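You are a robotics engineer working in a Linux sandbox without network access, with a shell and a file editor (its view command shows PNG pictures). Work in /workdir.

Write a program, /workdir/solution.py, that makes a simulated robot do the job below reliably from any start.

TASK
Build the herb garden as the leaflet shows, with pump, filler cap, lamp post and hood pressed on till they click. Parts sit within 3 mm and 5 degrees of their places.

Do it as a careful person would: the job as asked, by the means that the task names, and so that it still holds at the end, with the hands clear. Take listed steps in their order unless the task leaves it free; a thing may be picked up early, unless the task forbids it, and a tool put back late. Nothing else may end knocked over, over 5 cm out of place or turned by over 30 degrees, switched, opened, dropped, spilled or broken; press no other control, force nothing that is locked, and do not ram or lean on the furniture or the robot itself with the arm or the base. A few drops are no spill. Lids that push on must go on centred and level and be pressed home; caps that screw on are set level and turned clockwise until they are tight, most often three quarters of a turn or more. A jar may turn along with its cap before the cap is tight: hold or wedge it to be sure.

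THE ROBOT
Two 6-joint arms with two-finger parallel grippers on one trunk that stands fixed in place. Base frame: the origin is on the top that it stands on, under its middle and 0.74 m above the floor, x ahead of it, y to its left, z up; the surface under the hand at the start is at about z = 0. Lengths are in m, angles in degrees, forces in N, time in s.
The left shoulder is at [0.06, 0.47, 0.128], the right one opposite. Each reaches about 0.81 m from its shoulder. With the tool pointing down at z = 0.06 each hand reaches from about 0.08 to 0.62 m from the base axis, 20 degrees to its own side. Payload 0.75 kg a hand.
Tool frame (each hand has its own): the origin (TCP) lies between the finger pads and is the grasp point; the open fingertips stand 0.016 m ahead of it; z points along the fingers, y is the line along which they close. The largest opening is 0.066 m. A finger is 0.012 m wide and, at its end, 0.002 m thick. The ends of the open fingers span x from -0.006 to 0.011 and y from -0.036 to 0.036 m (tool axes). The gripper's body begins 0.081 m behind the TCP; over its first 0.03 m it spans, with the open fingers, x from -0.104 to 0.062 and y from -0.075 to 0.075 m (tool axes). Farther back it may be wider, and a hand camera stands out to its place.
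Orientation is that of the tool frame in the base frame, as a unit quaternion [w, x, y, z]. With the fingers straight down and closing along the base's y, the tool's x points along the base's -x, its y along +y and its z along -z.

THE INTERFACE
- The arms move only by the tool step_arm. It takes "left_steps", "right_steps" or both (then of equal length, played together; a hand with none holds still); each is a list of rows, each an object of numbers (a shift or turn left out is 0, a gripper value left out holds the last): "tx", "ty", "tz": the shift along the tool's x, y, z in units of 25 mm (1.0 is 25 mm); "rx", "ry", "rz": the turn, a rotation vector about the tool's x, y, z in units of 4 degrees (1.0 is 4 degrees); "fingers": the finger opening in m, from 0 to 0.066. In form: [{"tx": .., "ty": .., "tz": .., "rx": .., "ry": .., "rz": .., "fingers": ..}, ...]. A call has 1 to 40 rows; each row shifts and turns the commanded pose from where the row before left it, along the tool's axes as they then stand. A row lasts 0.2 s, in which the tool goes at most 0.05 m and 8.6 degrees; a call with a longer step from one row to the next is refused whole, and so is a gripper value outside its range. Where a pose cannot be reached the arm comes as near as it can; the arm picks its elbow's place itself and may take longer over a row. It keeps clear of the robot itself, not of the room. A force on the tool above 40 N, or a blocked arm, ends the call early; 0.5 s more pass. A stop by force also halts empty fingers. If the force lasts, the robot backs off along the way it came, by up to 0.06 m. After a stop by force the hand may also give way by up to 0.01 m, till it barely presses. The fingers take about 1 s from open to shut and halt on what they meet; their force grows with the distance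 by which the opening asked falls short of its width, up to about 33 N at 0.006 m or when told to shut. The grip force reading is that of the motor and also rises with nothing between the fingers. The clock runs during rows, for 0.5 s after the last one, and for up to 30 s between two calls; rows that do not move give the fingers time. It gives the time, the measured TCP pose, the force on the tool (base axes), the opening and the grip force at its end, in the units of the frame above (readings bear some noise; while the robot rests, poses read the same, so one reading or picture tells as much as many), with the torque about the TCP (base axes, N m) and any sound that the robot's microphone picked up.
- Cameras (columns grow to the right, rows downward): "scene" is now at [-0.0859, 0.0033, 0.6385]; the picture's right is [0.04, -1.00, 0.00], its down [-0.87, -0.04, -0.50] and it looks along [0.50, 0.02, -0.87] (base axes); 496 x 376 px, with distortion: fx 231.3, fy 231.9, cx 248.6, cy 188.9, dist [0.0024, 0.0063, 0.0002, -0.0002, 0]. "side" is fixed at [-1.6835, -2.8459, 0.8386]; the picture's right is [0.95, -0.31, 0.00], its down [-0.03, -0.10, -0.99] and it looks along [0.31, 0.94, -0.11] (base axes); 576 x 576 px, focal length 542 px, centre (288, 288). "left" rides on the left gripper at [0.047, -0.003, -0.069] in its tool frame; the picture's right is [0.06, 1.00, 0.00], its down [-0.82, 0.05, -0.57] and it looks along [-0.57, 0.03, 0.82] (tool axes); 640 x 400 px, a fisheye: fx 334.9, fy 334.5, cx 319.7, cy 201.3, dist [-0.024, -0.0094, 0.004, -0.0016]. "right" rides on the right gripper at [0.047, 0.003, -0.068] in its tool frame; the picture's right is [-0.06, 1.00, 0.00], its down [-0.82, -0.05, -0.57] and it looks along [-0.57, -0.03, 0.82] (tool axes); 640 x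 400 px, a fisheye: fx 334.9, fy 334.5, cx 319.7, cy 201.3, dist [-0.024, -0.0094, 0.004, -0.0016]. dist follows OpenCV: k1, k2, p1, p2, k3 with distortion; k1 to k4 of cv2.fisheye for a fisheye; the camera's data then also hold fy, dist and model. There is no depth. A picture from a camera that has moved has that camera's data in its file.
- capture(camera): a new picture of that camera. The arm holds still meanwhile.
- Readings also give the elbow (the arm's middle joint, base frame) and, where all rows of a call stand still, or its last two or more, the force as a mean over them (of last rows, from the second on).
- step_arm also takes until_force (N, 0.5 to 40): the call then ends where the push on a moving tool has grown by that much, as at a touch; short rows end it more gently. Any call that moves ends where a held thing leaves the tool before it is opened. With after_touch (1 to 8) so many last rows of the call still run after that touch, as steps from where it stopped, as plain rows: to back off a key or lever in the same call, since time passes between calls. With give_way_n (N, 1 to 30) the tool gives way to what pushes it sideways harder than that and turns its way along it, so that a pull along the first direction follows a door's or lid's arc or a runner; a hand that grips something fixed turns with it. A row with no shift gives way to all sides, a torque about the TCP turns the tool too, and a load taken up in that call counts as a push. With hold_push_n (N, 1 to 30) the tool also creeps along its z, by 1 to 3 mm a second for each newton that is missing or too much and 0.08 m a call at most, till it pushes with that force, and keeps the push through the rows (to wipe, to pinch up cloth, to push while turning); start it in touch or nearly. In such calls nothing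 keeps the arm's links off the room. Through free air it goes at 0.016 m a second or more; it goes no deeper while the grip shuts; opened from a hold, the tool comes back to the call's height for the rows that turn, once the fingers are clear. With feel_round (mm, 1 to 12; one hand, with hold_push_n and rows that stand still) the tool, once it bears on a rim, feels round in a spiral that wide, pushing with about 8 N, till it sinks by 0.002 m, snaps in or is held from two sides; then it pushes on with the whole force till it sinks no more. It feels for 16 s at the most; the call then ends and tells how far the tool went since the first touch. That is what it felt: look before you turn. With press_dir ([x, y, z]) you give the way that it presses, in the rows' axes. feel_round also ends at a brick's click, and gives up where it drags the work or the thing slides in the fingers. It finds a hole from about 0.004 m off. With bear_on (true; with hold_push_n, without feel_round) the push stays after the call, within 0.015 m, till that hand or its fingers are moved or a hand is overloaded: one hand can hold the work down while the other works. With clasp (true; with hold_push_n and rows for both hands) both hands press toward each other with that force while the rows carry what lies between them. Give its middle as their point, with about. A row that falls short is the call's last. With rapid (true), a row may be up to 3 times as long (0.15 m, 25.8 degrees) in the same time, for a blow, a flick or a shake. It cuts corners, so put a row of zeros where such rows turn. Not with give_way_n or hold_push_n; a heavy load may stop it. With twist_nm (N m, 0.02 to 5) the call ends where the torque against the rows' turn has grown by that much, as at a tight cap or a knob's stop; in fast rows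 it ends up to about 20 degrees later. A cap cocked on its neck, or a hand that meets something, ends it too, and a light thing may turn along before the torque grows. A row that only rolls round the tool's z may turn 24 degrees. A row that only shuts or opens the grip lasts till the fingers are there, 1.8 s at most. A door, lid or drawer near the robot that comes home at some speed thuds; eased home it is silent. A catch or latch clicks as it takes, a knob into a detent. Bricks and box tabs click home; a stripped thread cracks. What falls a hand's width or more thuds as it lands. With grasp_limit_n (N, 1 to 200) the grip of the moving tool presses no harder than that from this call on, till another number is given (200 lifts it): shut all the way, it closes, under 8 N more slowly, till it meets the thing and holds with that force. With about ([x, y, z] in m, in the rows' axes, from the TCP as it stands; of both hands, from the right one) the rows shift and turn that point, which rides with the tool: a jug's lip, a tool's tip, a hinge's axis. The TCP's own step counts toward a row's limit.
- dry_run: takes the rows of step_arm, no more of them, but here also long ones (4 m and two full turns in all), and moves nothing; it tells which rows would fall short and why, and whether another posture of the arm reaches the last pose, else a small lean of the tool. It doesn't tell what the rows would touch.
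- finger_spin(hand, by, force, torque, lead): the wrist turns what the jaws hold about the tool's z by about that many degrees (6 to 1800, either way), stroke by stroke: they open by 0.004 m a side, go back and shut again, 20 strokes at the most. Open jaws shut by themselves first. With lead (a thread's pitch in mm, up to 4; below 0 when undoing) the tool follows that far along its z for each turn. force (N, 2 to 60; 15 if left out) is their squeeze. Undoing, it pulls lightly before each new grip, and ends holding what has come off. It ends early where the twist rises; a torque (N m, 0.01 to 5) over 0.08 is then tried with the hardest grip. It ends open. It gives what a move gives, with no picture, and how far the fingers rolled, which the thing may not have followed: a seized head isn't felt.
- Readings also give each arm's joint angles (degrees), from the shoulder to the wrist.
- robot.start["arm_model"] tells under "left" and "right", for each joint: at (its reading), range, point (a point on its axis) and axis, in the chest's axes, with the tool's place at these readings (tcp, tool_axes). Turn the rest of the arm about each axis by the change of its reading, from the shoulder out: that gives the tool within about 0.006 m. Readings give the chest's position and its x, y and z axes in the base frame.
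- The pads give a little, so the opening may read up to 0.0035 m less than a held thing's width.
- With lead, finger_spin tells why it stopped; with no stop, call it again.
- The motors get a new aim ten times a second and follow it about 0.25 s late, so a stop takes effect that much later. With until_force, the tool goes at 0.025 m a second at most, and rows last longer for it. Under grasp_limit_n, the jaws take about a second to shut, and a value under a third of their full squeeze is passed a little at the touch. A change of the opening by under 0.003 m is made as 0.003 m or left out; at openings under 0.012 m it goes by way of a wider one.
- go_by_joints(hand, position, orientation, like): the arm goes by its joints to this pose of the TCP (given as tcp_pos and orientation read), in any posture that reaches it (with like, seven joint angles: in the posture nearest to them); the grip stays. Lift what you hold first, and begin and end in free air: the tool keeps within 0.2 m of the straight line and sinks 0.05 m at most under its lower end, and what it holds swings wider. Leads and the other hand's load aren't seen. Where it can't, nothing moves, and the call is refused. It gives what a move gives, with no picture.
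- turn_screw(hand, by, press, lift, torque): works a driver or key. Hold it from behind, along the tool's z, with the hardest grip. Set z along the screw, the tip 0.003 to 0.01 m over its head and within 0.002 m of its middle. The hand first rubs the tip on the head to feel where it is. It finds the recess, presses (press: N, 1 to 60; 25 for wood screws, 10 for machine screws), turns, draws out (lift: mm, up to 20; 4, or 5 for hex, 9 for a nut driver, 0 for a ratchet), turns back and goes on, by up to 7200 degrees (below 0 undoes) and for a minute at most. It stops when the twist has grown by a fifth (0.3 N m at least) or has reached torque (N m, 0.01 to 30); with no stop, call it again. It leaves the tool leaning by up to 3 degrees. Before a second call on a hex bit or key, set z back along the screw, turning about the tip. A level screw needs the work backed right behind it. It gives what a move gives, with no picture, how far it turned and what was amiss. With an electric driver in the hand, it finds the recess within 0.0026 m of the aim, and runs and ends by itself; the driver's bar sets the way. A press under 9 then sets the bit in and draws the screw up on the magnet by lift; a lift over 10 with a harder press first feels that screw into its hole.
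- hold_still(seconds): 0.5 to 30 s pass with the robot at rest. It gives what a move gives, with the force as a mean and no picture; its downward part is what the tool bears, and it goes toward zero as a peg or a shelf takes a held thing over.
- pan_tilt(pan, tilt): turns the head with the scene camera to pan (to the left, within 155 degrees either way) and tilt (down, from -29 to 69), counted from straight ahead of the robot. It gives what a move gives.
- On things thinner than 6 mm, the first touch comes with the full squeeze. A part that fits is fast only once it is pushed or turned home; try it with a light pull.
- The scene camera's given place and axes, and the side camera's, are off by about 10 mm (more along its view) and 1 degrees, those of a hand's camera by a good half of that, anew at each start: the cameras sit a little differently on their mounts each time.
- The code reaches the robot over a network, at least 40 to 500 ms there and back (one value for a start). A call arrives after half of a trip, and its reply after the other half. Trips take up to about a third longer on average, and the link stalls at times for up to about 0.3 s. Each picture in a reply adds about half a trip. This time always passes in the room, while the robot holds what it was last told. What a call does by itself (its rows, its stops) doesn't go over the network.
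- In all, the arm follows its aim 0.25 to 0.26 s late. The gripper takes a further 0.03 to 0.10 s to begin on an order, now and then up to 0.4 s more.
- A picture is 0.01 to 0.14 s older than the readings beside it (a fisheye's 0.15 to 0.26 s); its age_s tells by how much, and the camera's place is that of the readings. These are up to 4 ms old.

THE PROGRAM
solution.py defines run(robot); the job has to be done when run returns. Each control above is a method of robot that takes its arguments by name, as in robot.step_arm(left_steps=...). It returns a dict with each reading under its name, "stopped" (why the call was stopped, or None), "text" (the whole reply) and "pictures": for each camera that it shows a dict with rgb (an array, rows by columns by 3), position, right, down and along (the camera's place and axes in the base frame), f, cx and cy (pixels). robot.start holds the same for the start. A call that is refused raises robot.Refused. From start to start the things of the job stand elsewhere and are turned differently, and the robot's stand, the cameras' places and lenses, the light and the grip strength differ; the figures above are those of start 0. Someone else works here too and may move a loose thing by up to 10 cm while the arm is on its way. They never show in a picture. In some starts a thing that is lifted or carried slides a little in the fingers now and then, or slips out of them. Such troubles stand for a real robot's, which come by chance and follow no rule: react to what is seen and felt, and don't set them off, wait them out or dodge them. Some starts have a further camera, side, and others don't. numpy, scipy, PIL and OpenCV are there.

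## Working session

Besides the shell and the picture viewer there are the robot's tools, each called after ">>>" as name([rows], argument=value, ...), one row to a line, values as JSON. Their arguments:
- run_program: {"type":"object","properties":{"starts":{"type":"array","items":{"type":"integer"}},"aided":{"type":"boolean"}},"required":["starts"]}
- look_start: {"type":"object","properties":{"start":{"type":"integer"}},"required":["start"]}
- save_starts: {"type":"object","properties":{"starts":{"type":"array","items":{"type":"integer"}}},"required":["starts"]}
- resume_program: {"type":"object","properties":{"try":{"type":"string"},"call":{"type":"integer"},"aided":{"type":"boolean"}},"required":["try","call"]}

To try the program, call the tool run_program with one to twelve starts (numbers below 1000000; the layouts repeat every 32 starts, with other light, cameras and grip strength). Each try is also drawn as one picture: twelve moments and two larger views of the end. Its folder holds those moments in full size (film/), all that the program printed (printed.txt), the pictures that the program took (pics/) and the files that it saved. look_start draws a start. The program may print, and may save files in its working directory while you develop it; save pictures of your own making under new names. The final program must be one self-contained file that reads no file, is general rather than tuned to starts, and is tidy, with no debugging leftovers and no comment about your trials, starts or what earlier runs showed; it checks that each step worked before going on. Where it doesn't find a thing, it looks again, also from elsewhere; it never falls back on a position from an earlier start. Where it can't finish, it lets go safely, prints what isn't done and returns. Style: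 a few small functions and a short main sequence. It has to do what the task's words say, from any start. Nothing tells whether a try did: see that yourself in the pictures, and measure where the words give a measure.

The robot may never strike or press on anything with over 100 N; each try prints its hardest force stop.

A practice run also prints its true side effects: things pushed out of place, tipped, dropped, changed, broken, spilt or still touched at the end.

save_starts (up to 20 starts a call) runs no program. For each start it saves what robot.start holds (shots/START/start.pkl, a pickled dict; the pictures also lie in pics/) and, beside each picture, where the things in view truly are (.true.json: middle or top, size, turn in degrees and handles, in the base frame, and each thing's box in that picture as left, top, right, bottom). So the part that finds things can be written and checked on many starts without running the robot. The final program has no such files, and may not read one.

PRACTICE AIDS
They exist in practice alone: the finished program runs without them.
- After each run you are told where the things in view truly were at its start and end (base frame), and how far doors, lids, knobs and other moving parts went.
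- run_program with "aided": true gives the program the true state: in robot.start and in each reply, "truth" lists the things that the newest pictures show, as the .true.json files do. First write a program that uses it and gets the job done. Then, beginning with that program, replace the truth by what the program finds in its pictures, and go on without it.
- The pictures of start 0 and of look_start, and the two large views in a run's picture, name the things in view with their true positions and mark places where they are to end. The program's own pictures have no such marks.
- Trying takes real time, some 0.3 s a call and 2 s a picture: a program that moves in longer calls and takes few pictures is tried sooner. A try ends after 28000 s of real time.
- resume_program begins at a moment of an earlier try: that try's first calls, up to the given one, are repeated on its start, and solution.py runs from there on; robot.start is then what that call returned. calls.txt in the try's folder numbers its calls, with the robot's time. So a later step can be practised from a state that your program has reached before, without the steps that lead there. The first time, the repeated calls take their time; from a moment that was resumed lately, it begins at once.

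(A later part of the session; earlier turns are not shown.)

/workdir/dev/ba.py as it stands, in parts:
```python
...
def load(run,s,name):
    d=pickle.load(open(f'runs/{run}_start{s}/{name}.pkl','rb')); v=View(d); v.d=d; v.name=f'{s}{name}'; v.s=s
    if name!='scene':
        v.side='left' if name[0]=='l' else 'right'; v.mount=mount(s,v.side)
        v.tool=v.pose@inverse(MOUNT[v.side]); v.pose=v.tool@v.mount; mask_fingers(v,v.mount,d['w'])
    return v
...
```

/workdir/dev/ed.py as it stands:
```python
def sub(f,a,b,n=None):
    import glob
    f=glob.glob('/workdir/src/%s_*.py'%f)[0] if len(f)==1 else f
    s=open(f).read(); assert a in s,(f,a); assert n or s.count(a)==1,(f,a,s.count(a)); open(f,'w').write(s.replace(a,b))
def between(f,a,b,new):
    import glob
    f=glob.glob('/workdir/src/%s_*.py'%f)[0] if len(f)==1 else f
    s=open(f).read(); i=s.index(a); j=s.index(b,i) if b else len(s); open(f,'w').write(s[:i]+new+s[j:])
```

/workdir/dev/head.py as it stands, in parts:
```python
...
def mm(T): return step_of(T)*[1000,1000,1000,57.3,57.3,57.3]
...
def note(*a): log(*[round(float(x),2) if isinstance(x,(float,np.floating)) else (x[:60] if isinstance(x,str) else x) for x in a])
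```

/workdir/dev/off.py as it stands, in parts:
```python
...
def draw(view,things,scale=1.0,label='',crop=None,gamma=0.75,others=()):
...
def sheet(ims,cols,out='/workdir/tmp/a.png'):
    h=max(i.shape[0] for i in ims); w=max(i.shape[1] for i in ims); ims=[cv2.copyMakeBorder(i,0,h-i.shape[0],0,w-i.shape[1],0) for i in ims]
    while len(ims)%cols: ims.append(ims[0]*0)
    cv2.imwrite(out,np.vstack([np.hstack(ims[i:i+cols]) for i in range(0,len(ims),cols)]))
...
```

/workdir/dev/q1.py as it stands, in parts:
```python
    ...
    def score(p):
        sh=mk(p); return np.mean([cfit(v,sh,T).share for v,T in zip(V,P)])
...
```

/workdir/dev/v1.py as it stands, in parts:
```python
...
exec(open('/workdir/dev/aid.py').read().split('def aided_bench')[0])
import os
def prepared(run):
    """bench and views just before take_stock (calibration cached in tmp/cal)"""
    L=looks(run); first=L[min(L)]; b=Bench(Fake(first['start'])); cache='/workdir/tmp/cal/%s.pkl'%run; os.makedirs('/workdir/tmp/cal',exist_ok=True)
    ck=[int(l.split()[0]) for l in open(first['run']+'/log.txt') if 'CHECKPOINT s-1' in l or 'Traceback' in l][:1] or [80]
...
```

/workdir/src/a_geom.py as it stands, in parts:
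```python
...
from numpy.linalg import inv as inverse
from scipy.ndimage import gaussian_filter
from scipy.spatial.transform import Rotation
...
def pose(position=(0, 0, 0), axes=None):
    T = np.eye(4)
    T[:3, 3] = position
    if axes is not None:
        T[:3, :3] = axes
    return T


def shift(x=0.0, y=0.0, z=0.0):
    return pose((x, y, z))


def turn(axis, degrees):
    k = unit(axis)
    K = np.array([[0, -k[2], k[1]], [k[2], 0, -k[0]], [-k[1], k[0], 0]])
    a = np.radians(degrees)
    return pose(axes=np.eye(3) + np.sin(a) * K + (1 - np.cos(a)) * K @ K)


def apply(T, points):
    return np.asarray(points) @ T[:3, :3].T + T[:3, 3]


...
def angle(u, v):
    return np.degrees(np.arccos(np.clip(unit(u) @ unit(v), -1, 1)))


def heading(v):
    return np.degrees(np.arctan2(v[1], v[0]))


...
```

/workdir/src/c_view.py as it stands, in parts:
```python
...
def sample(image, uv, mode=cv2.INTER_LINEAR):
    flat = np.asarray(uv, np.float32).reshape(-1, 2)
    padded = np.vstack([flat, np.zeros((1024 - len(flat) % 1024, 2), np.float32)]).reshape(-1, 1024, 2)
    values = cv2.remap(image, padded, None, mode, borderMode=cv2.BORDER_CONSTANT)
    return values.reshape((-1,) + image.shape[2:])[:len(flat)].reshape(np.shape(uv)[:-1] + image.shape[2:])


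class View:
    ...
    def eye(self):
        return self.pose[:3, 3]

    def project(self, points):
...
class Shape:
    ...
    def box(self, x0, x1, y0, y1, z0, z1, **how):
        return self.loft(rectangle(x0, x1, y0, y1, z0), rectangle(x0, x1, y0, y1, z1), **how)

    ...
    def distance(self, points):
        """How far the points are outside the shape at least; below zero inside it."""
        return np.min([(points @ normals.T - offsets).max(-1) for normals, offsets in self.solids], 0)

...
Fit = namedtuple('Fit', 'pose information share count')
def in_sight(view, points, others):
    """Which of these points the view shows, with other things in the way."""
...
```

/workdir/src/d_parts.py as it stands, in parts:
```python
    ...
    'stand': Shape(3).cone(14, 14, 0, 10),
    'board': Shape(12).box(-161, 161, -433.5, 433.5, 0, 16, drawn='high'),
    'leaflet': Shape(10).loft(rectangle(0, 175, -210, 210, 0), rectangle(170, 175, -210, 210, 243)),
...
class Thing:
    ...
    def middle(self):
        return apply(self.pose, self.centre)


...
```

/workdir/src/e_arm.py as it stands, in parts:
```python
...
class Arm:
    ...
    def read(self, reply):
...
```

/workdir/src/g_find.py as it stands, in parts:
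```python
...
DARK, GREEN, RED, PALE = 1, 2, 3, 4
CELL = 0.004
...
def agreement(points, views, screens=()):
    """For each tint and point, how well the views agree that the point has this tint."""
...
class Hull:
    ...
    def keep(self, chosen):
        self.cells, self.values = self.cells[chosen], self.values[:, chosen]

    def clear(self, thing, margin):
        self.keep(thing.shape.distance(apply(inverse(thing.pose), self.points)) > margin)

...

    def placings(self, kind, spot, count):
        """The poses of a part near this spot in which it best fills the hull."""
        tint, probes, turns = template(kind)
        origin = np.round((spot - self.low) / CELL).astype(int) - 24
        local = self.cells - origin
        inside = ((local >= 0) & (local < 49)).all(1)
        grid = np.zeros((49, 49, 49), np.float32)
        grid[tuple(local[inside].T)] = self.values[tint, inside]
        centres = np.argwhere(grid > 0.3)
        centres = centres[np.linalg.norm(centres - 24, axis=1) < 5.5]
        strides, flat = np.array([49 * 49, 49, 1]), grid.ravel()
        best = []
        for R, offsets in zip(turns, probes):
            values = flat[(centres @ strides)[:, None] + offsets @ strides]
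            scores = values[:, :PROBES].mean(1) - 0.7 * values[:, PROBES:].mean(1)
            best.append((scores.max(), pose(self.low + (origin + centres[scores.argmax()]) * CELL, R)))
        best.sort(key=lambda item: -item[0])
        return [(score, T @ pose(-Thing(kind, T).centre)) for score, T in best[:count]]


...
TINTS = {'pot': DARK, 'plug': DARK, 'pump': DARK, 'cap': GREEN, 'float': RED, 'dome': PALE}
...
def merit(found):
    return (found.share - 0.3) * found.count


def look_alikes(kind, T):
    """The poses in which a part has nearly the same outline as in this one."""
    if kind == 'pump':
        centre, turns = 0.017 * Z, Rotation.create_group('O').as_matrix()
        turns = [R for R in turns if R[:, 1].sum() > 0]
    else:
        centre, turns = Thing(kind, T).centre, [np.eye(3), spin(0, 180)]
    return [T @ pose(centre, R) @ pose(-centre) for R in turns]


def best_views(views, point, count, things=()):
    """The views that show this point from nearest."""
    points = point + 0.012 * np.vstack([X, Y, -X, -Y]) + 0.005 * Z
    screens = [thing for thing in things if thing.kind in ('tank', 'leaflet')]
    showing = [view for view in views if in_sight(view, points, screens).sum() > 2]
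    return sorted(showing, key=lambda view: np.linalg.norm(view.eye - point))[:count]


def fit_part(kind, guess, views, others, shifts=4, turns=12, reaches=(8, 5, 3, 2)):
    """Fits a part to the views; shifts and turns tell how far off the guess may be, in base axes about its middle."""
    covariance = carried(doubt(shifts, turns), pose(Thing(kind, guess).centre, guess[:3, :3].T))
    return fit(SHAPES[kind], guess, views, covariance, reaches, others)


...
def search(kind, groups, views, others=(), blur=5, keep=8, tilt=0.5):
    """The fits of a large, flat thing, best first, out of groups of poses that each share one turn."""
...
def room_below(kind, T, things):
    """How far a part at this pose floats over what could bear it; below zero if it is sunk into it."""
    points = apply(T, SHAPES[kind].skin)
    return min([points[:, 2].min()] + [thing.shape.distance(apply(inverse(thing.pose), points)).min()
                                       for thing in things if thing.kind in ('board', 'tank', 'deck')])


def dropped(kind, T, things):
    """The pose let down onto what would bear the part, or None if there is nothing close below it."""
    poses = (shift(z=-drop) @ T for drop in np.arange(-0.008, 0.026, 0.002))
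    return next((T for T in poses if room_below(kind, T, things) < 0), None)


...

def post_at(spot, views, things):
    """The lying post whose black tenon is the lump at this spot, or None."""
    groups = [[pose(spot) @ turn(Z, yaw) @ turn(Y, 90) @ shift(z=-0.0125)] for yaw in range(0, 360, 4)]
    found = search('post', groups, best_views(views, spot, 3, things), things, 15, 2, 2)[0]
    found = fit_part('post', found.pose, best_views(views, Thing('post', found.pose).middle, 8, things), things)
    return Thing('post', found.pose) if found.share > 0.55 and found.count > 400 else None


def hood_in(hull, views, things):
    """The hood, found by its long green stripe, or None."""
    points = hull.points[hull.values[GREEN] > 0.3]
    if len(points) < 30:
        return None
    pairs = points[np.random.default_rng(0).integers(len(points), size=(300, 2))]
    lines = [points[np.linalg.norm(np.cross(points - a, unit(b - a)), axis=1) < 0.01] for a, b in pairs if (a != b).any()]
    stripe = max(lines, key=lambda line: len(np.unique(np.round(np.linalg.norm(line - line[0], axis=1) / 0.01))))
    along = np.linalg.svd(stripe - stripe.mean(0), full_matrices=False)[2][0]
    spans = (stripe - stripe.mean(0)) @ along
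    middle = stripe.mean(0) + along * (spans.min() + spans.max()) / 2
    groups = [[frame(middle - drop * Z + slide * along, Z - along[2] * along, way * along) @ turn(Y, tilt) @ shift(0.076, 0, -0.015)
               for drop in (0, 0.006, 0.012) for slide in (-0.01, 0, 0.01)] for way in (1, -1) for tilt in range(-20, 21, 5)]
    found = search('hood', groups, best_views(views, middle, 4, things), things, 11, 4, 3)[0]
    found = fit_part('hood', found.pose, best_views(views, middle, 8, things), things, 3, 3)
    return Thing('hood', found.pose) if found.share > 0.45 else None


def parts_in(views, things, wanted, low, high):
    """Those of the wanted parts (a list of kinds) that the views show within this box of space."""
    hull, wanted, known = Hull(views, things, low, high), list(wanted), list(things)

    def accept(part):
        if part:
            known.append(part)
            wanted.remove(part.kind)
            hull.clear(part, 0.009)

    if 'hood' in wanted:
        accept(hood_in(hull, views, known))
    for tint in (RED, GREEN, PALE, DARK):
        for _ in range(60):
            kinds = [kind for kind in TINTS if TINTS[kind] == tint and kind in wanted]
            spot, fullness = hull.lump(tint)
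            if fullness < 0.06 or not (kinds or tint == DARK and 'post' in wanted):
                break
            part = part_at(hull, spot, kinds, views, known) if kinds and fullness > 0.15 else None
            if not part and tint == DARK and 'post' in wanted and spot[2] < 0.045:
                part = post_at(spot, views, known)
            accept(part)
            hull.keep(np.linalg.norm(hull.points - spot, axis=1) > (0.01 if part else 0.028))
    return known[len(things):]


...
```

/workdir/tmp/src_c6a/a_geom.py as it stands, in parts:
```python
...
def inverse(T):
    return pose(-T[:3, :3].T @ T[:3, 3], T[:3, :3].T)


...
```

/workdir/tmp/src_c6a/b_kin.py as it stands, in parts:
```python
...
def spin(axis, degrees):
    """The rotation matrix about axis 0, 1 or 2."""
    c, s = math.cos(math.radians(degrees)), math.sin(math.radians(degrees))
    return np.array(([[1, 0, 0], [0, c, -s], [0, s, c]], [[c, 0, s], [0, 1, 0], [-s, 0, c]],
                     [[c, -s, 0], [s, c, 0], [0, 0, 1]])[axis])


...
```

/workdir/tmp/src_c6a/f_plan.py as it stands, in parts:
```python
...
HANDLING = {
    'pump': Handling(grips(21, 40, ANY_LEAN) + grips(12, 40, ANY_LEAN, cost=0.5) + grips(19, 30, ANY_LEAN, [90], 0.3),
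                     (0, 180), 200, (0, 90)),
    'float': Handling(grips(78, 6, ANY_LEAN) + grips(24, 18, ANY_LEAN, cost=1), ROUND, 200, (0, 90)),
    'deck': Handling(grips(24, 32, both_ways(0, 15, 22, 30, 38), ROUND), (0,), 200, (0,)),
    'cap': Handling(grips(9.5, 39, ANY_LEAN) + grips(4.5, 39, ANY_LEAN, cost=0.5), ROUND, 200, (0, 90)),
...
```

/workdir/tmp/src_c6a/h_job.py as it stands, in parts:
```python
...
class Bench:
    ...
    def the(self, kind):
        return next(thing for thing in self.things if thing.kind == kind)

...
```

View /workdir/tmp/a.png

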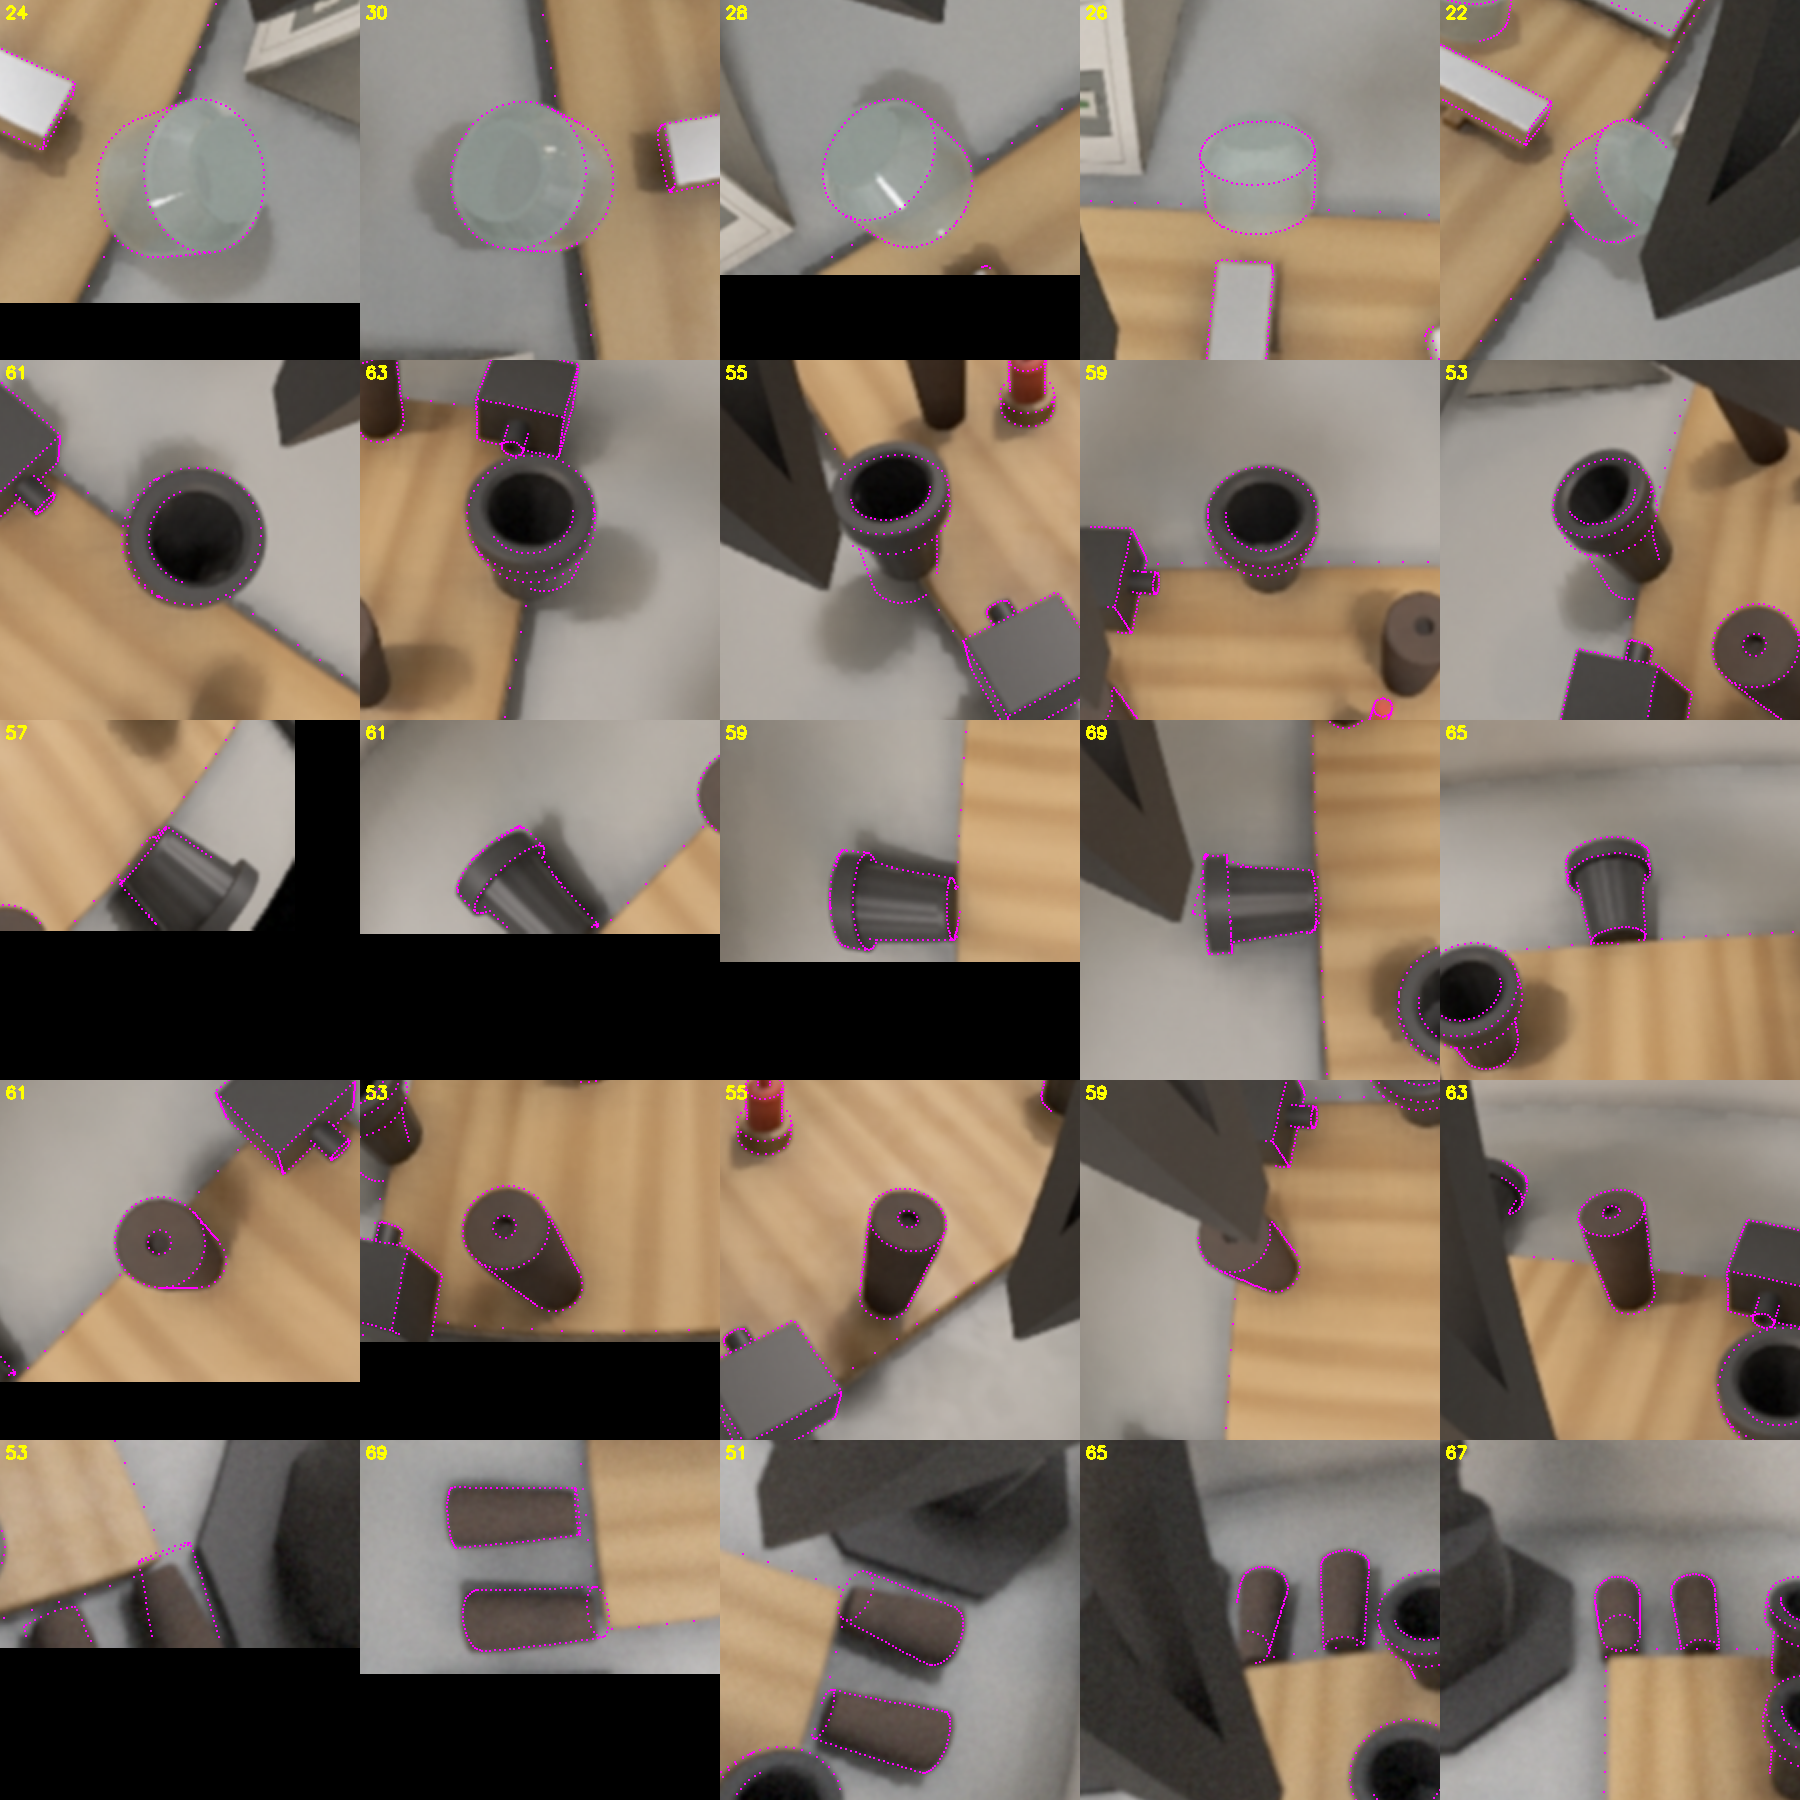

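```bash
cd /workdir; cat > dev/v3.py <<'E'
exec(open('/workdir/dev/v1.py').read())
for run in sys.argv[1:]:
    b=prepared(run); board=b.the('board'); out=[]
    for name,(p,q,n) in dict(x0=((-161,-433),(-161,433),-X),x1=((161,-433),(161,433),X),y0=((-161,-433.5),(161,-433.5),-Y),y1=((-161,433.5),(161,433.5),Y)).items():
        P=np.linspace(np.r_[p,16],np.r_[q,16],60)/1000; offs=np.arange(-30,30.1,0.5)/1000; S=np.zeros(len(offs)); N=0
        for v in b.views:
            W=apply(board.pose,P); ok=in_sight(v,W,b.built)&(np.linalg.norm(W-v.eye,axis=1)<0.35)
            if ok.sum()<3: continue
            c=sample(v.image,v.project(apply(board.pose,P[ok][:,None]+offs[:,None]*n))); wood=(c[...,0]-c[...,2]); S+=np.abs(np.gradient(wood,axis=1)).sum(0)
        out.append('%s %.1f'%(name,offs[S.argmax()]*1000))
    r=fit_part('board',board.pose,b.views,b.built,(1,1,.1),(.05,.05,.1),(3,2))
    print(run,out,'%.2f'%r.share,mm(inverse(b.the('tank').pose)@board.pose))
E
python3 dev/v3.py 016_start{32,36,40,42,49,52,53,60}
```

```text
016_start32 ['x0 -1.0', 'x1 -1.5', 'y0 -1.5', 'y1 -3.5'] 0.39 [ 90.07   0.56 -16.     0.     0.    -0.01]
016_start36 ['x0 0.0', 'x1 -2.0', 'y0 -5.0', 'y1 0.0'] 0.49 [ 90.78  -3.37 -16.     0.     0.     0.06]
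016_start40 ['x0 0.0', 'x1 -2.0', 'y0 -6.5', 'y1 0.0'] 0.52 [ 90.88  -3.87 -16.     0.     0.    -0.02]
016_start42 ['x0 -1.5', 'x1 -1.0', 'y0 -0.5', 'y1 -5.5'] 0.42 [ 89.44   2.29 -16.     0.     0.    -0.04]
016_start49 ['x0 -0.5', 'x1 -2.0', 'y0 -6.5', 'y1 0.0'] 0.47 [ 90.7   -3.85 -16.     0.     0.    -0.06]
016_start52 ['x0 0.0', 'x1 -2.5', 'y0 -6.5', 'y1 0.5'] 0.44 [ 90.82  -3.76 -16.     0.     0.    -0.  ]
016_start53 ['x0 0.0', 'x1 -2.0', 'y0 -6.0', 'y1 0.0'] 0.46 [ 90.73  -3.82 -16.     0.     0.     0.01]
016_start60 ['x0 -0.5', 'x1 -2.0', 'y0 -3.5', 'y1 -2.5'] 0.40 [ 90.58  -0.91 -16.     0.     0.     0.01]
```

```bash
cd /workdir; cat > /tmp/e.py <<'E'
exec(open('/workdir/dev/ed.py').read())
sub('d','box(-161, 161, -433.5, 433.5, 0, 16','box(-160, 160, -430, 430, 0, 16')
between('g','def dropped(','def post_at(','''def dropped(kind, poses, things):
    """The poses let down onto what would bear the part, leaving out those with nothing close below them."""
    falls = ((shift(z=-drop) @ T for drop in np.arange(-0.012, 0.026, 0.002)) for T in poses)
    landed = (next((T for T in fall if room_below(kind, T, things) < 0), None) for fall in falls)
    return [T for T in landed if T is not None]


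def at_rest(kind, T):
    """The poses in which a part would stand, or lie along its present bearing, with its middle where it is."""
    part, bearing = Thing(kind, T), heading(T[:3, 2])
    if kind == 'pump':
        turns = [turn(Z, yaw) for yaw in range(0, 180, 20)]
    else:
        turns = [turn(Z, bearing + back) @ turn(Y, tilt) for back, tilt in zip((0, 180), (0, 180))]
        turns += [turn(Z, bearing + back) @ turn(Y, HANDLING[kind].rests[-1]) for back in (0, 180)]
    return [pose(part.middle) @ R @ pose(-part.centre) for R in turns]


def overlaps(part, things):
    """Whether a part would lie well within one that is known already."""
    return any(np.mean(thing.shape.distance(apply(inverse(thing.pose) @ part.pose, part.shape.skin)) < 0.002) > 0.4
               for thing in things if thing.kind in TINTS and thing.kind != 'pot' or thing.kind == 'pot' and thing.middle[2] < 0.06)


def best_fit(kind, guesses, views, others):
    """The best fit of a part from these guesses, and from the poses that look like the best of them."""
    def worth(found):
        return merit(found) - 1e5 * max(0, -0.003 - room_below(kind, found.pose, others))

    found = max((fit_part(kind, T, views, others, reaches=(8, 5, 3)) for T in guesses), key=worth)
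    if found.share < 0.28:
        return found
    guesses = look_alikes(kind, found.pose) + dropped(kind, at_rest(kind, found.pose)[:4 * (kind != 'pump')], others)
    found = max((fit_part(kind, T, views, others, 3, 8, (6, 4, 3, 2)) for T in guesses), key=worth)
    return fit_part(kind, found.pose, views, others, 2, 5, (3, 2))


def part_at(hull, spot, kinds, views, things):
    """The part of one of these kinds that the lump at this spot turns out to be, or None."""
    placings = {kind: hull.placings(kind, spot, 3) for kind in kinds}
    least = max(0.15, max(found[0][0] for found in placings.values()) - 0.3)
    views, fits = best_views(views, spot, 5, things), []
    for kind, found in placings.items():
        guesses = dropped(kind, [T for _, T in found] + at_rest(kind, found[0][1]), things)
        if found[0][0] > least and guesses:
            fits.append((kind, best_fit(kind, guesses, views, things)))
            note('cand', kind, spot * 1000, found[0][0], fits[-1][1].share, fits[-1][1].count, angle(fits[-1][1].pose[:3, 2], Z))
    if fits:
        kind, found = max(fits, key=lambda item: merit(item[1]))
        part = Thing(kind, found.pose)
        if found.share > 0.48 and not overlaps(part, things):
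            return part
    return None


''')
sub('g',"centre, turns = Thing(kind, T).centre, [np.eye(3), spin(0, 180)]","centre, turns = 0.015 * Z if kind == 'dome' else Thing(kind, T).centre, [np.eye(3), spin(0, 180)]")
sub('/workdir/dev/v1.py','import os\n','import os\nif os.environ.get("V"):\n    def note(*a): print(*[round(float(x),2) if isinstance(x,(float,np.floating)) else x for x in a])\n')
E
python3 /tmp/e.py; dev/va; V=1 python3 dev/v1.py 016_start60
```

```text
016_start36 21s sightings [11, 11] missing [] []
016_start42 26s sightings [10, 12] missing ['post'] []
016_start52 26s sightings [13, 12] missing [] [('plug', ([316, 462, 18.]), ([-106, 49, -26.]), 99, 0)]
016_start60 45s sightings [12, 12] missing ['pump', 'dome'] []
016_start32 26s sightings [10, 12] missing [] [('pot', ([ 82, 296, 23.]), ([-2, -1, -3.]), 178, 180)]
016_start40 23s sightings [11, 13] missing [] []
016_start49 21s sightings [11, 12] missing [] [('pot', ([113, 304, 23.]), ([-1, -0, -3.]), 177, 180)]
016_start53 23s sightings [10, 12] missing [] []
cand float [388. 304.  40.] 0.65 0.83 581 0.25
cand cap [520. 348.  24.] 0.89 0.78 811 177.92
cand dome [ 448. -204.   40.] 0.82 0.84 765 0.75
cand dome [ 264. -364.   40.] 0.82 0.86 772 0.72
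cand dome [ 148. -304.   32.] 0.79 0.24 716 141.96
cand dome [ 280. -204.   40.] 0.78 0.82 716 0.55
cand dome [ 648. -556.   60.] 0.2 0.09 433 74.05
cand dome [ 536. -556.   52.] 0.19 0.13 584 96.98
cand pot [292. 216.  52.] 0.87 0.77 447 1.53
cand plug [292. 216.  52.] 0.77 0.25 412 166.48
cand pump [292. 216.  52.] 0.87 0.27 816 45.8
cand pot [184. 292.  52.] 0.87 0.79 521 1.12
cand plug [184. 292.  52.] 0.76 0.27 538 3.33
cand pump [184. 292.  52.] 0.87 0.26 872 47.03
cand pot [376. 216.  52.] 0.88 0.81 604 1.12
cand plug [376. 216.  52.] 0.79 0.19 463 87.79
cand pump [376. 216.  52.] 0.88 0.23 939 12.29
cand pot [200. 520.  36.] 0.84 0.71 613 178.99
cand plug [200. 520.  36.] 0.75 0.46 443 177.64
cand pump [200. 520.  36.] 0.88 0.37 887 21.75
cand plug [300. 448.  28.] 0.81 0.39 485 85.76
cand pump [300. 448.  28.] 0.88 0.29 658 94.06
cand plug [ 124. -408.   56.] 0.68 0.15 332 168.53
cand plug [128. 420.  60.] 0.68 0.14 216 174.28
cand plug [432. 276.  56.] 0.92 0.92 555 0.98
cand pump [432. 276.  56.] 0.71 0.18 804 8.91
cand plug [304. 372.  52.] 0.89 0.88 564 1.21
cand pump [304. 372.  52.] 0.71 0.19 878 43.31
cand plug [312. 320.  52.] 0.88 0.93 510 1.02
cand pump [312. 320.  52.] 0.68 0.18 824 41.96
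cand plug [432. 476.  24.] 0.73 0.83 468 85.79
cand pump [432. 476.  24.] 0.62 0.25 894 17.7
cand pump [132. 524.  56.] 0.6 0.19 304 47.07
cand pump [ 136. -444.   48.] 0.5 0.21 544 117.75
cand pump [688. 188.  40.] 0.49 0.0 0 0.0
cand pump [40.  8. 40.] 0.5 0.12 595 95.24
cand pump [684. 232.  40.] 0.49 0.17 550 4.72
cand pump [136. 456.  48.] 0.46 0.18 570 23.62
cand pump [128. 560.  40.] 0.41 0.22 396 109.4
cand pump [104. 400.  48.] 0.34 0.11 550 77.8
cand pump [  96. -388.   48.] 0.3 0.19 631 137.0
cand pump [ 684. -216.   40.] 0.28 0.13 427 120.26
cand pump [ 212. -272.   32.] 0.21 0.13 818 86.75
cand pump [188.  32.  36.] 0.25 0.19 501 12.19
cand pump [188. -28.  36.] 0.23 0.22 700 3.19
cand pump [132. 492.  44.] 0.18 0.12 417 42.92
016_start60 33s sightings [12, 12] missing ['pump', 'dome'] []
```

```bash
cd /workdir; cat > /tmp/e.py <<'E'
exec(open('/workdir/dev/ed.py').read())
between('g','def overlaps(','def post_at(','''def overlaps(part, things):
    return any(np.linalg.norm(thing.middle - part.middle) < 0.015 for thing in things
               if thing.kind == part.kind or thing.kind in TINTS and thing.middle[2] < 0.06)


def best_fit(kind, guesses, views, others, reach):
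    """The best fit of a part from these guesses, and from the poses that look like the best of them."""
    def worth(found):
        return merit(found) - 1e5 * max(0, -0.003 - room_below(kind, found.pose, others))

    found = max((fit_part(kind, T, views, others, reaches=(reach, 7, 5, 3)) for T in guesses), key=worth)
    if found.share < 0.25:
        return found
    guesses = look_alikes(kind, found.pose) + dropped(kind, at_rest(kind, found.pose)[:4 * (kind != 'pump')], others)
    found = max((fit_part(kind, T, views, others, 3, 8, (6, 4, 3, 2)) for T in guesses), key=worth)
    return fit_part(kind, found.pose, views, others, 2, 5, (3, 2))


def part_at(hull, spot, kinds, views, things):
    """The part of one of these kinds that the lump at this spot turns out to be, or None."""
    placings = {kind: hull.placings(kind, spot) for kind in kinds}
    shapely = max(found[0][0] for found in placings.values())
    views, best = best_views(views, spot, 5, things), (None, Fit(None, None, 0, 0))
    for tried, reach in ((slice(3), 9), (slice(3, 40, 2), 14)):
        for kind, found in placings.items():
            guesses = dropped(kind, [T for _, T in found[tried]] + at_rest(kind, found[0][1]), things)
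            if found[0][0] > max(0.15, shapely - 0.3) and guesses:
                fitted = best_fit(kind, guesses, views, things, reach)
                best = max(best, (kind, fitted), key=lambda item: merit(item[1]))
                note('cand', kind, reach, spot * 1000, found[0][0], fitted.share, fitted.count, angle(fitted.pose[:3, 2], Z))
        if best[1].share > 0.68 or shapely < 0.65:
            break
    part = best[1].share > 0.5 and Thing(best[0], best[1].pose)
    return part if part and not overlaps(part, things) else None


''')
sub('g','def placings(self, kind, spot, count):\n        """The poses of a part near this spot in which it best fills the hull."""','def placings(self, kind, spot):\n        """The poses of a part near this spot in which it best fills the hull, each with its score."""')
sub('g','in best[:count]]','in best[:40]]')
E
python3 /tmp/e.py; dev/va '^016|^009'
```

```text
Traceback (most recent call last):
 File "/workdir/dev/v1.py", line 48, in <module>
 b=prepared(run); t=time.time(); b.take_stock(b.views,LOW,HIGH-0.05*Z)
 File "/workdir/dev/v1.py", line 26, in prepared
 b.survey(); del b.take_stock; pickle.dump({a.side:(a.errors,a.sightings) for a in b.arms},open(cache,'wb'))
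 ~~~~~~~~^^
 File "/workdir/src/h_job.py", line 121, in survey
 board = self.the('board')
 File "/workdir/src/h_job.py", line 33, in the
 return next(thing for thing in self.things if thing.kind == kind)
StopIteration
Traceback (most recent call last):
 File "/workdir/dev/v1.py", line 48, in <module>
 b=prepared(run); t=time.time(); b.take_stock(b.views,LOW,HIGH-0.05*Z)
 File "/workdir/dev/v1.py", line 26, in prepared
 b.survey(); del b.take_stock; pickle.dump({a.side:(a.errors,a.sightings) for a in b.arms},open(cache,'wb'))
 ~~~~~~~~^^
 File "/workdir/src/h_job.py", line 121, in survey
 board = self.the('board')
 File "/workdir/src/h_job.py", line 33, in the
 return next(thing for thing in self.things if thing.kind == kind)
StopIteration
```

```bash
cd /workdir; dev/va; V=1 python3 dev/v1.py 016_start60 | grep -v " 0\.[0-5][0-9]* 0\.[012]"
```

```text
016_start36 26s sightings [11, 11] missing [] []
016_start42 35s sightings [10, 12] missing ['post'] []
016_start52 26s sightings [13, 12] missing [] []
016_start60 29s sightings [12, 12] missing [] []
016_start32 32s sightings [10, 12] missing [] [('pot', ([ 82, 296, 23.]), ([-2, -1, -3.]), 178, 180)]
016_start40 27s sightings [11, 13] missing [] []
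016_start49 28s sightings [11, 12] missing [] [('pot', ([113, 304, 23.]), ([-1, -0, -3.]), 177, 180)]
016_start53 24s sightings [10, 12] missing [] []
cand float 9 [388. 304.  40.] 0.65 0.83 580 0.38
cand cap 9 [520. 348.  24.] 0.89 0.76 783 177.72
cand dome 9 [ 448. -204.   40.] 0.82 0.84 770 0.76
cand dome 9 [ 264. -364.   40.] 0.82 0.86 771 0.71
cand dome 9 [ 148. -304.   32.] 0.79 0.24 795 81.9
cand dome 14 [ 148. -304.   32.] 0.79 0.73 839 27.45
cand dome 9 [ 280. -204.   40.] 0.78 0.82 716 0.54
cand pot 9 [292. 216.  52.] 0.87 0.78 456 1.52
cand plug 9 [292. 216.  52.] 0.77 0.28 485 1.79
cand pump 9 [292. 216.  52.] 0.87 0.29 591 131.23
cand pot 9 [184. 292.  52.] 0.87 0.79 522 1.11
cand plug 9 [184. 292.  52.] 0.76 0.29 402 168.53
cand pump 9 [184. 292.  52.] 0.87 0.32 782 134.35
cand pot 9 [376. 216.  52.] 0.88 0.82 605 1.1
cand plug 9 [376. 216.  52.] 0.79 0.16 465 88.95
cand pump 9 [376. 216.  52.] 0.88 0.24 907 9.9
cand pot 9 [200. 520.  36.] 0.84 0.71 612 178.97
cand plug 9 [200. 520.  36.] 0.75 0.45 443 177.85
cand pump 9 [200. 520.  36.] 0.88 0.36 845 21.93
cand plug 9 [300. 448.  28.] 0.81 0.41 486 87.88
cand pump 9 [300. 448.  28.] 0.88 0.3 710 5.23
cand plug 14 [300. 448.  28.] 0.81 0.41 490 91.63
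cand pump 14 [300. 448.  28.] 0.88 0.79 652 128.26
cand plug 9 [ 124. -408.   56.] 0.68 0.14 333 168.49
cand plug 14 [ 124. -408.   56.] 0.68 0.25 269 149.4
cand plug 9 [128. 420.  60.] 0.68 0.21 200 162.01
cand plug 14 [128. 420.  60.] 0.68 0.19 201 165.14
cand plug 9 [432. 276.  56.] 0.92 0.92 558 0.97
cand plug 9 [304. 372.  52.] 0.89 0.88 564 1.23
cand plug 9 [312. 320.  52.] 0.88 0.94 506 0.98
cand plug 9 [432. 476.  24.] 0.73 0.82 468 85.76
016_start60 27s sightings [12, 12] missing [] []
```

```bash
cd /workdir; cat > dev/v4.py <<'E'
exec(open('/workdir/dev/v1.py').read())
run=sys.argv[1]; b=prepared(run); ts=[Thing(k,T) for k,T in pickle.load(open('/workdir/tmp/cal/%s.things'%run,'rb')) if k not in('leaflet',)]; ims=[]
for v in b.views:
    if v.n in map(int,sys.argv[2:]):
        ims.append(draw(v,ts,1,str(v.n),gamma=.8,others=ts)); t=v.tints; ims.append((np.array([[90,90,90],[0,0,0],[0,200,0],[0,0,255],[255,255,200]],np.uint8)[t]*(v.clear[...,None]>0)+np.uint8(40)*(v.clear[...,None]==0))[::-1,::-1].copy())
print([v.n for v in b.views]); sheet(ims,4)
E
python3 dev/v4.py 016_start42 15 16 17 18 19 20 21 22 29 30 31 32 
```

```text
[6, 8, 10, 12, 14, 16, 18, 20, 22, 24, 26, 28, 30, 32, 34, 37, 39, 41, 43, 45, 47, 49, 51, 53, 55, 57, 59, 61, 63, 65]
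```

View /workdir/tmp/a.png

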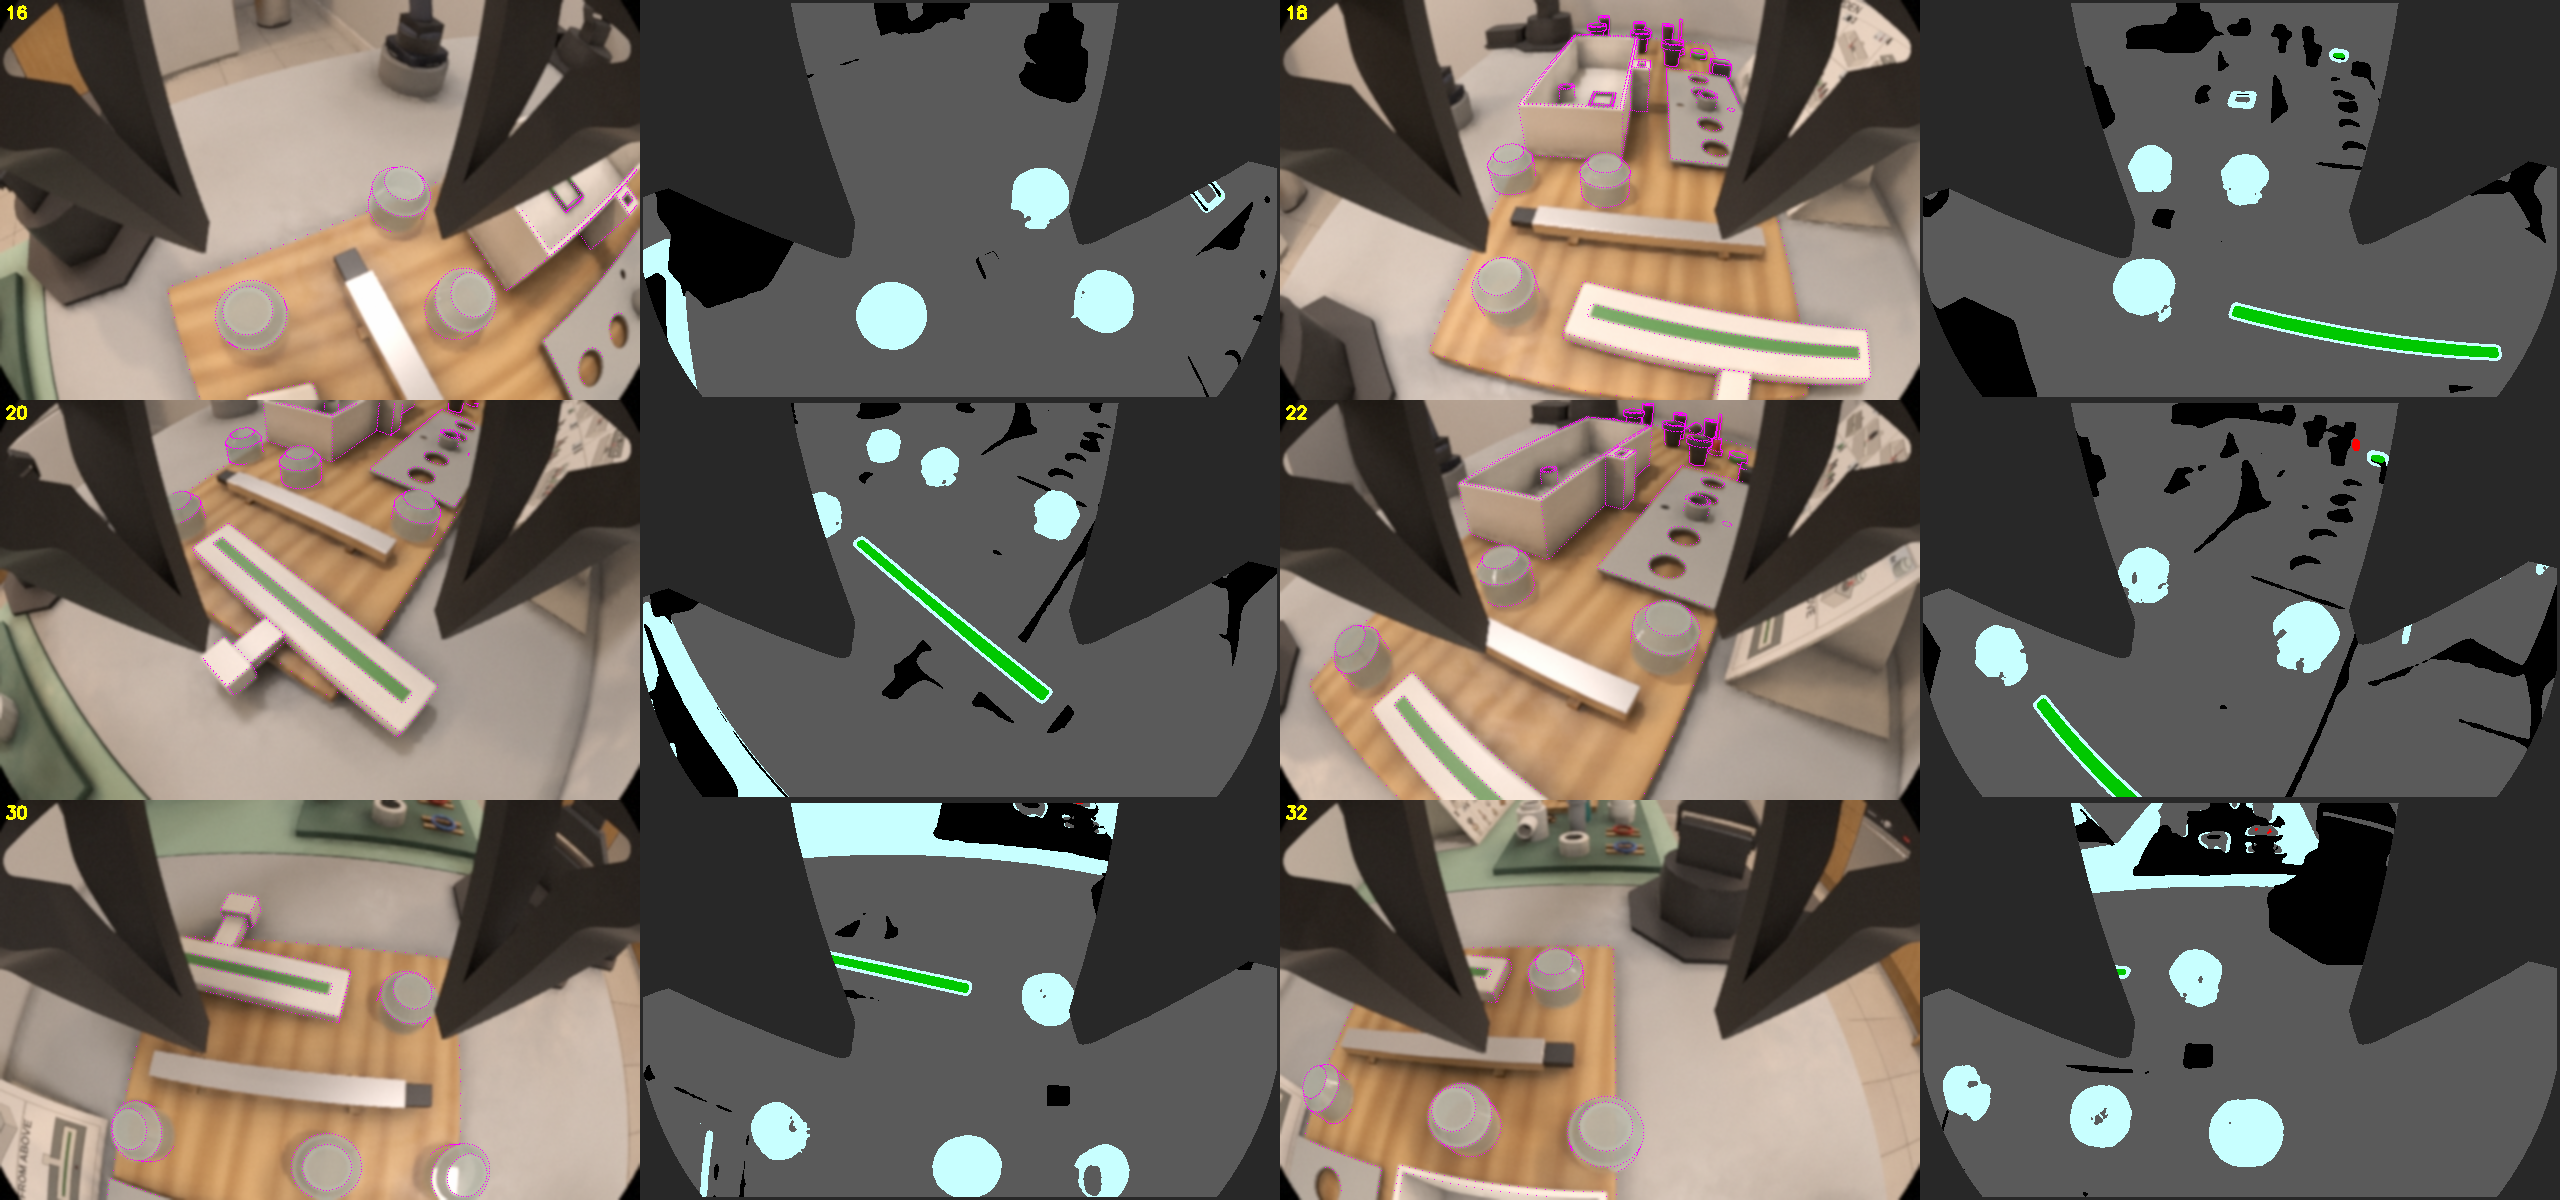

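```bash
cd /workdir; cat > /tmp/e.py <<'E'
exec(open('/workdir/dev/ed.py').read())
between('g','def post_at(','def hood_in(','''def dark_spots(views, things, low, high):
    """The places where something small and dark lies flat, apart from the known things; the plainest first."""
    xs, ys, spots = np.arange(low[0], high[0], CELL), np.arange(low[1], high[1], CELL), []
    for z in (0.01, 0.03):
        grid = np.stack(np.meshgrid(xs, ys, z), -1).reshape(-1, 3)
        dark = agreement(grid, views)[DARK].reshape(len(ys), len(xs))
        plain = gaussian_filter(dark, 1.5) - gaussian_filter(dark, 5)
        peaks = ((plain == maximum_filter(plain, 9)) & (plain > 0.1)).ravel()
        spots += [(value, spot) for value, spot in zip(plain.ravel()[peaks], grid[peaks]) if all(
            thing.shape.distance(apply(inverse(thing.pose), spot)) > (thing.kind != 'board') * 0.008 for thing in things)]
    return [spot for _, spot in sorted(spots, key=lambda item: -item[0])]


def post_in(views, things, low, high):
    """The lying post, found by its black tenon, or None."""
    for spot in dark_spots(views, things, low, high)[:12]:
        groups = [[pose(spot - 0.002 * Z) @ turn(Z, yaw) @ turn(Y, tilt) @ shift(z=-0.0125) for tilt in (86, 90, 94)]
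                  for yaw in range(0, 360, 3)]
        found = search('post', groups, best_views(views, spot, 4, things), things, 15, 3, 2)[0]
        found = fit_part('post', found.pose, best_views(views, Thing('post', found.pose).middle, 8, things), things)
        note('post?', spot * 1000, found.share, found.count)
        if found.share > 0.55 and found.count > 400:
            return Thing('post', found.pose)
    return None


''')
between('g','''            if fullness < 0.06''','''    return known[len(things):]''','''            if fullness < 0.15 or not kinds:
                break
            part = part_at(hull, spot, kinds, views, known)
            accept(part)
            hull.keep(np.linalg.norm(hull.points - spot, axis=1) > (0.01 if part else 0.028))
    if 'post' in wanted:
        accept(post_in(views, known, low, high))
''')
sub('a','import gaussian_filter','import gaussian_filter, maximum_filter')
sub('g',"thing.shape.distance(apply(inverse(thing.pose), spot)) > (thing.kind != 'board') * 0.008 for thing in things)]","thing.shape.distance(apply(inverse(thing.pose), spot)) > (thing.kind != 'board') * 0.008 for thing in things)]")
E
python3 /tmp/e.py; V=1 dev/va | grep -v "^cand"
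```

```text
post? [ 240 -284 30.] 0.69 1820
016_start36 22s sightings [11, 11] missing [] []
post? [ 236 -224 30.] 0.74 1892
016_start42 25s sightings [10, 12] missing [] []
post? [ 228 -272 30.] 0.75 1871
016_start52 22s sightings [13, 12] missing [] []
post? [ 212 -272 30.] 0.7 2025
016_start60 24s sightings [12, 12] missing [] []
post? [ 224 -268 30.] 0.76 1859
016_start32 27s sightings [10, 12] missing [] [('pot', ([ 82, 296, 23.]), ([-2, -1, -3.]), 178, 180)]
post? [ 228 -272 30.] 0.74 2063
016_start40 22s sightings [11, 13] missing [] []
post? [ 260 -264 30.] 0.7 1989
016_start49 26s sightings [11, 12] missing [] [('pot', ([113, 304, 23.]), ([-1, -0, -3.]), 177, 180)]
post? [ 240 -256 30.] 0.8 1989
016_start53 21s sightings [10, 12] missing [] []
```

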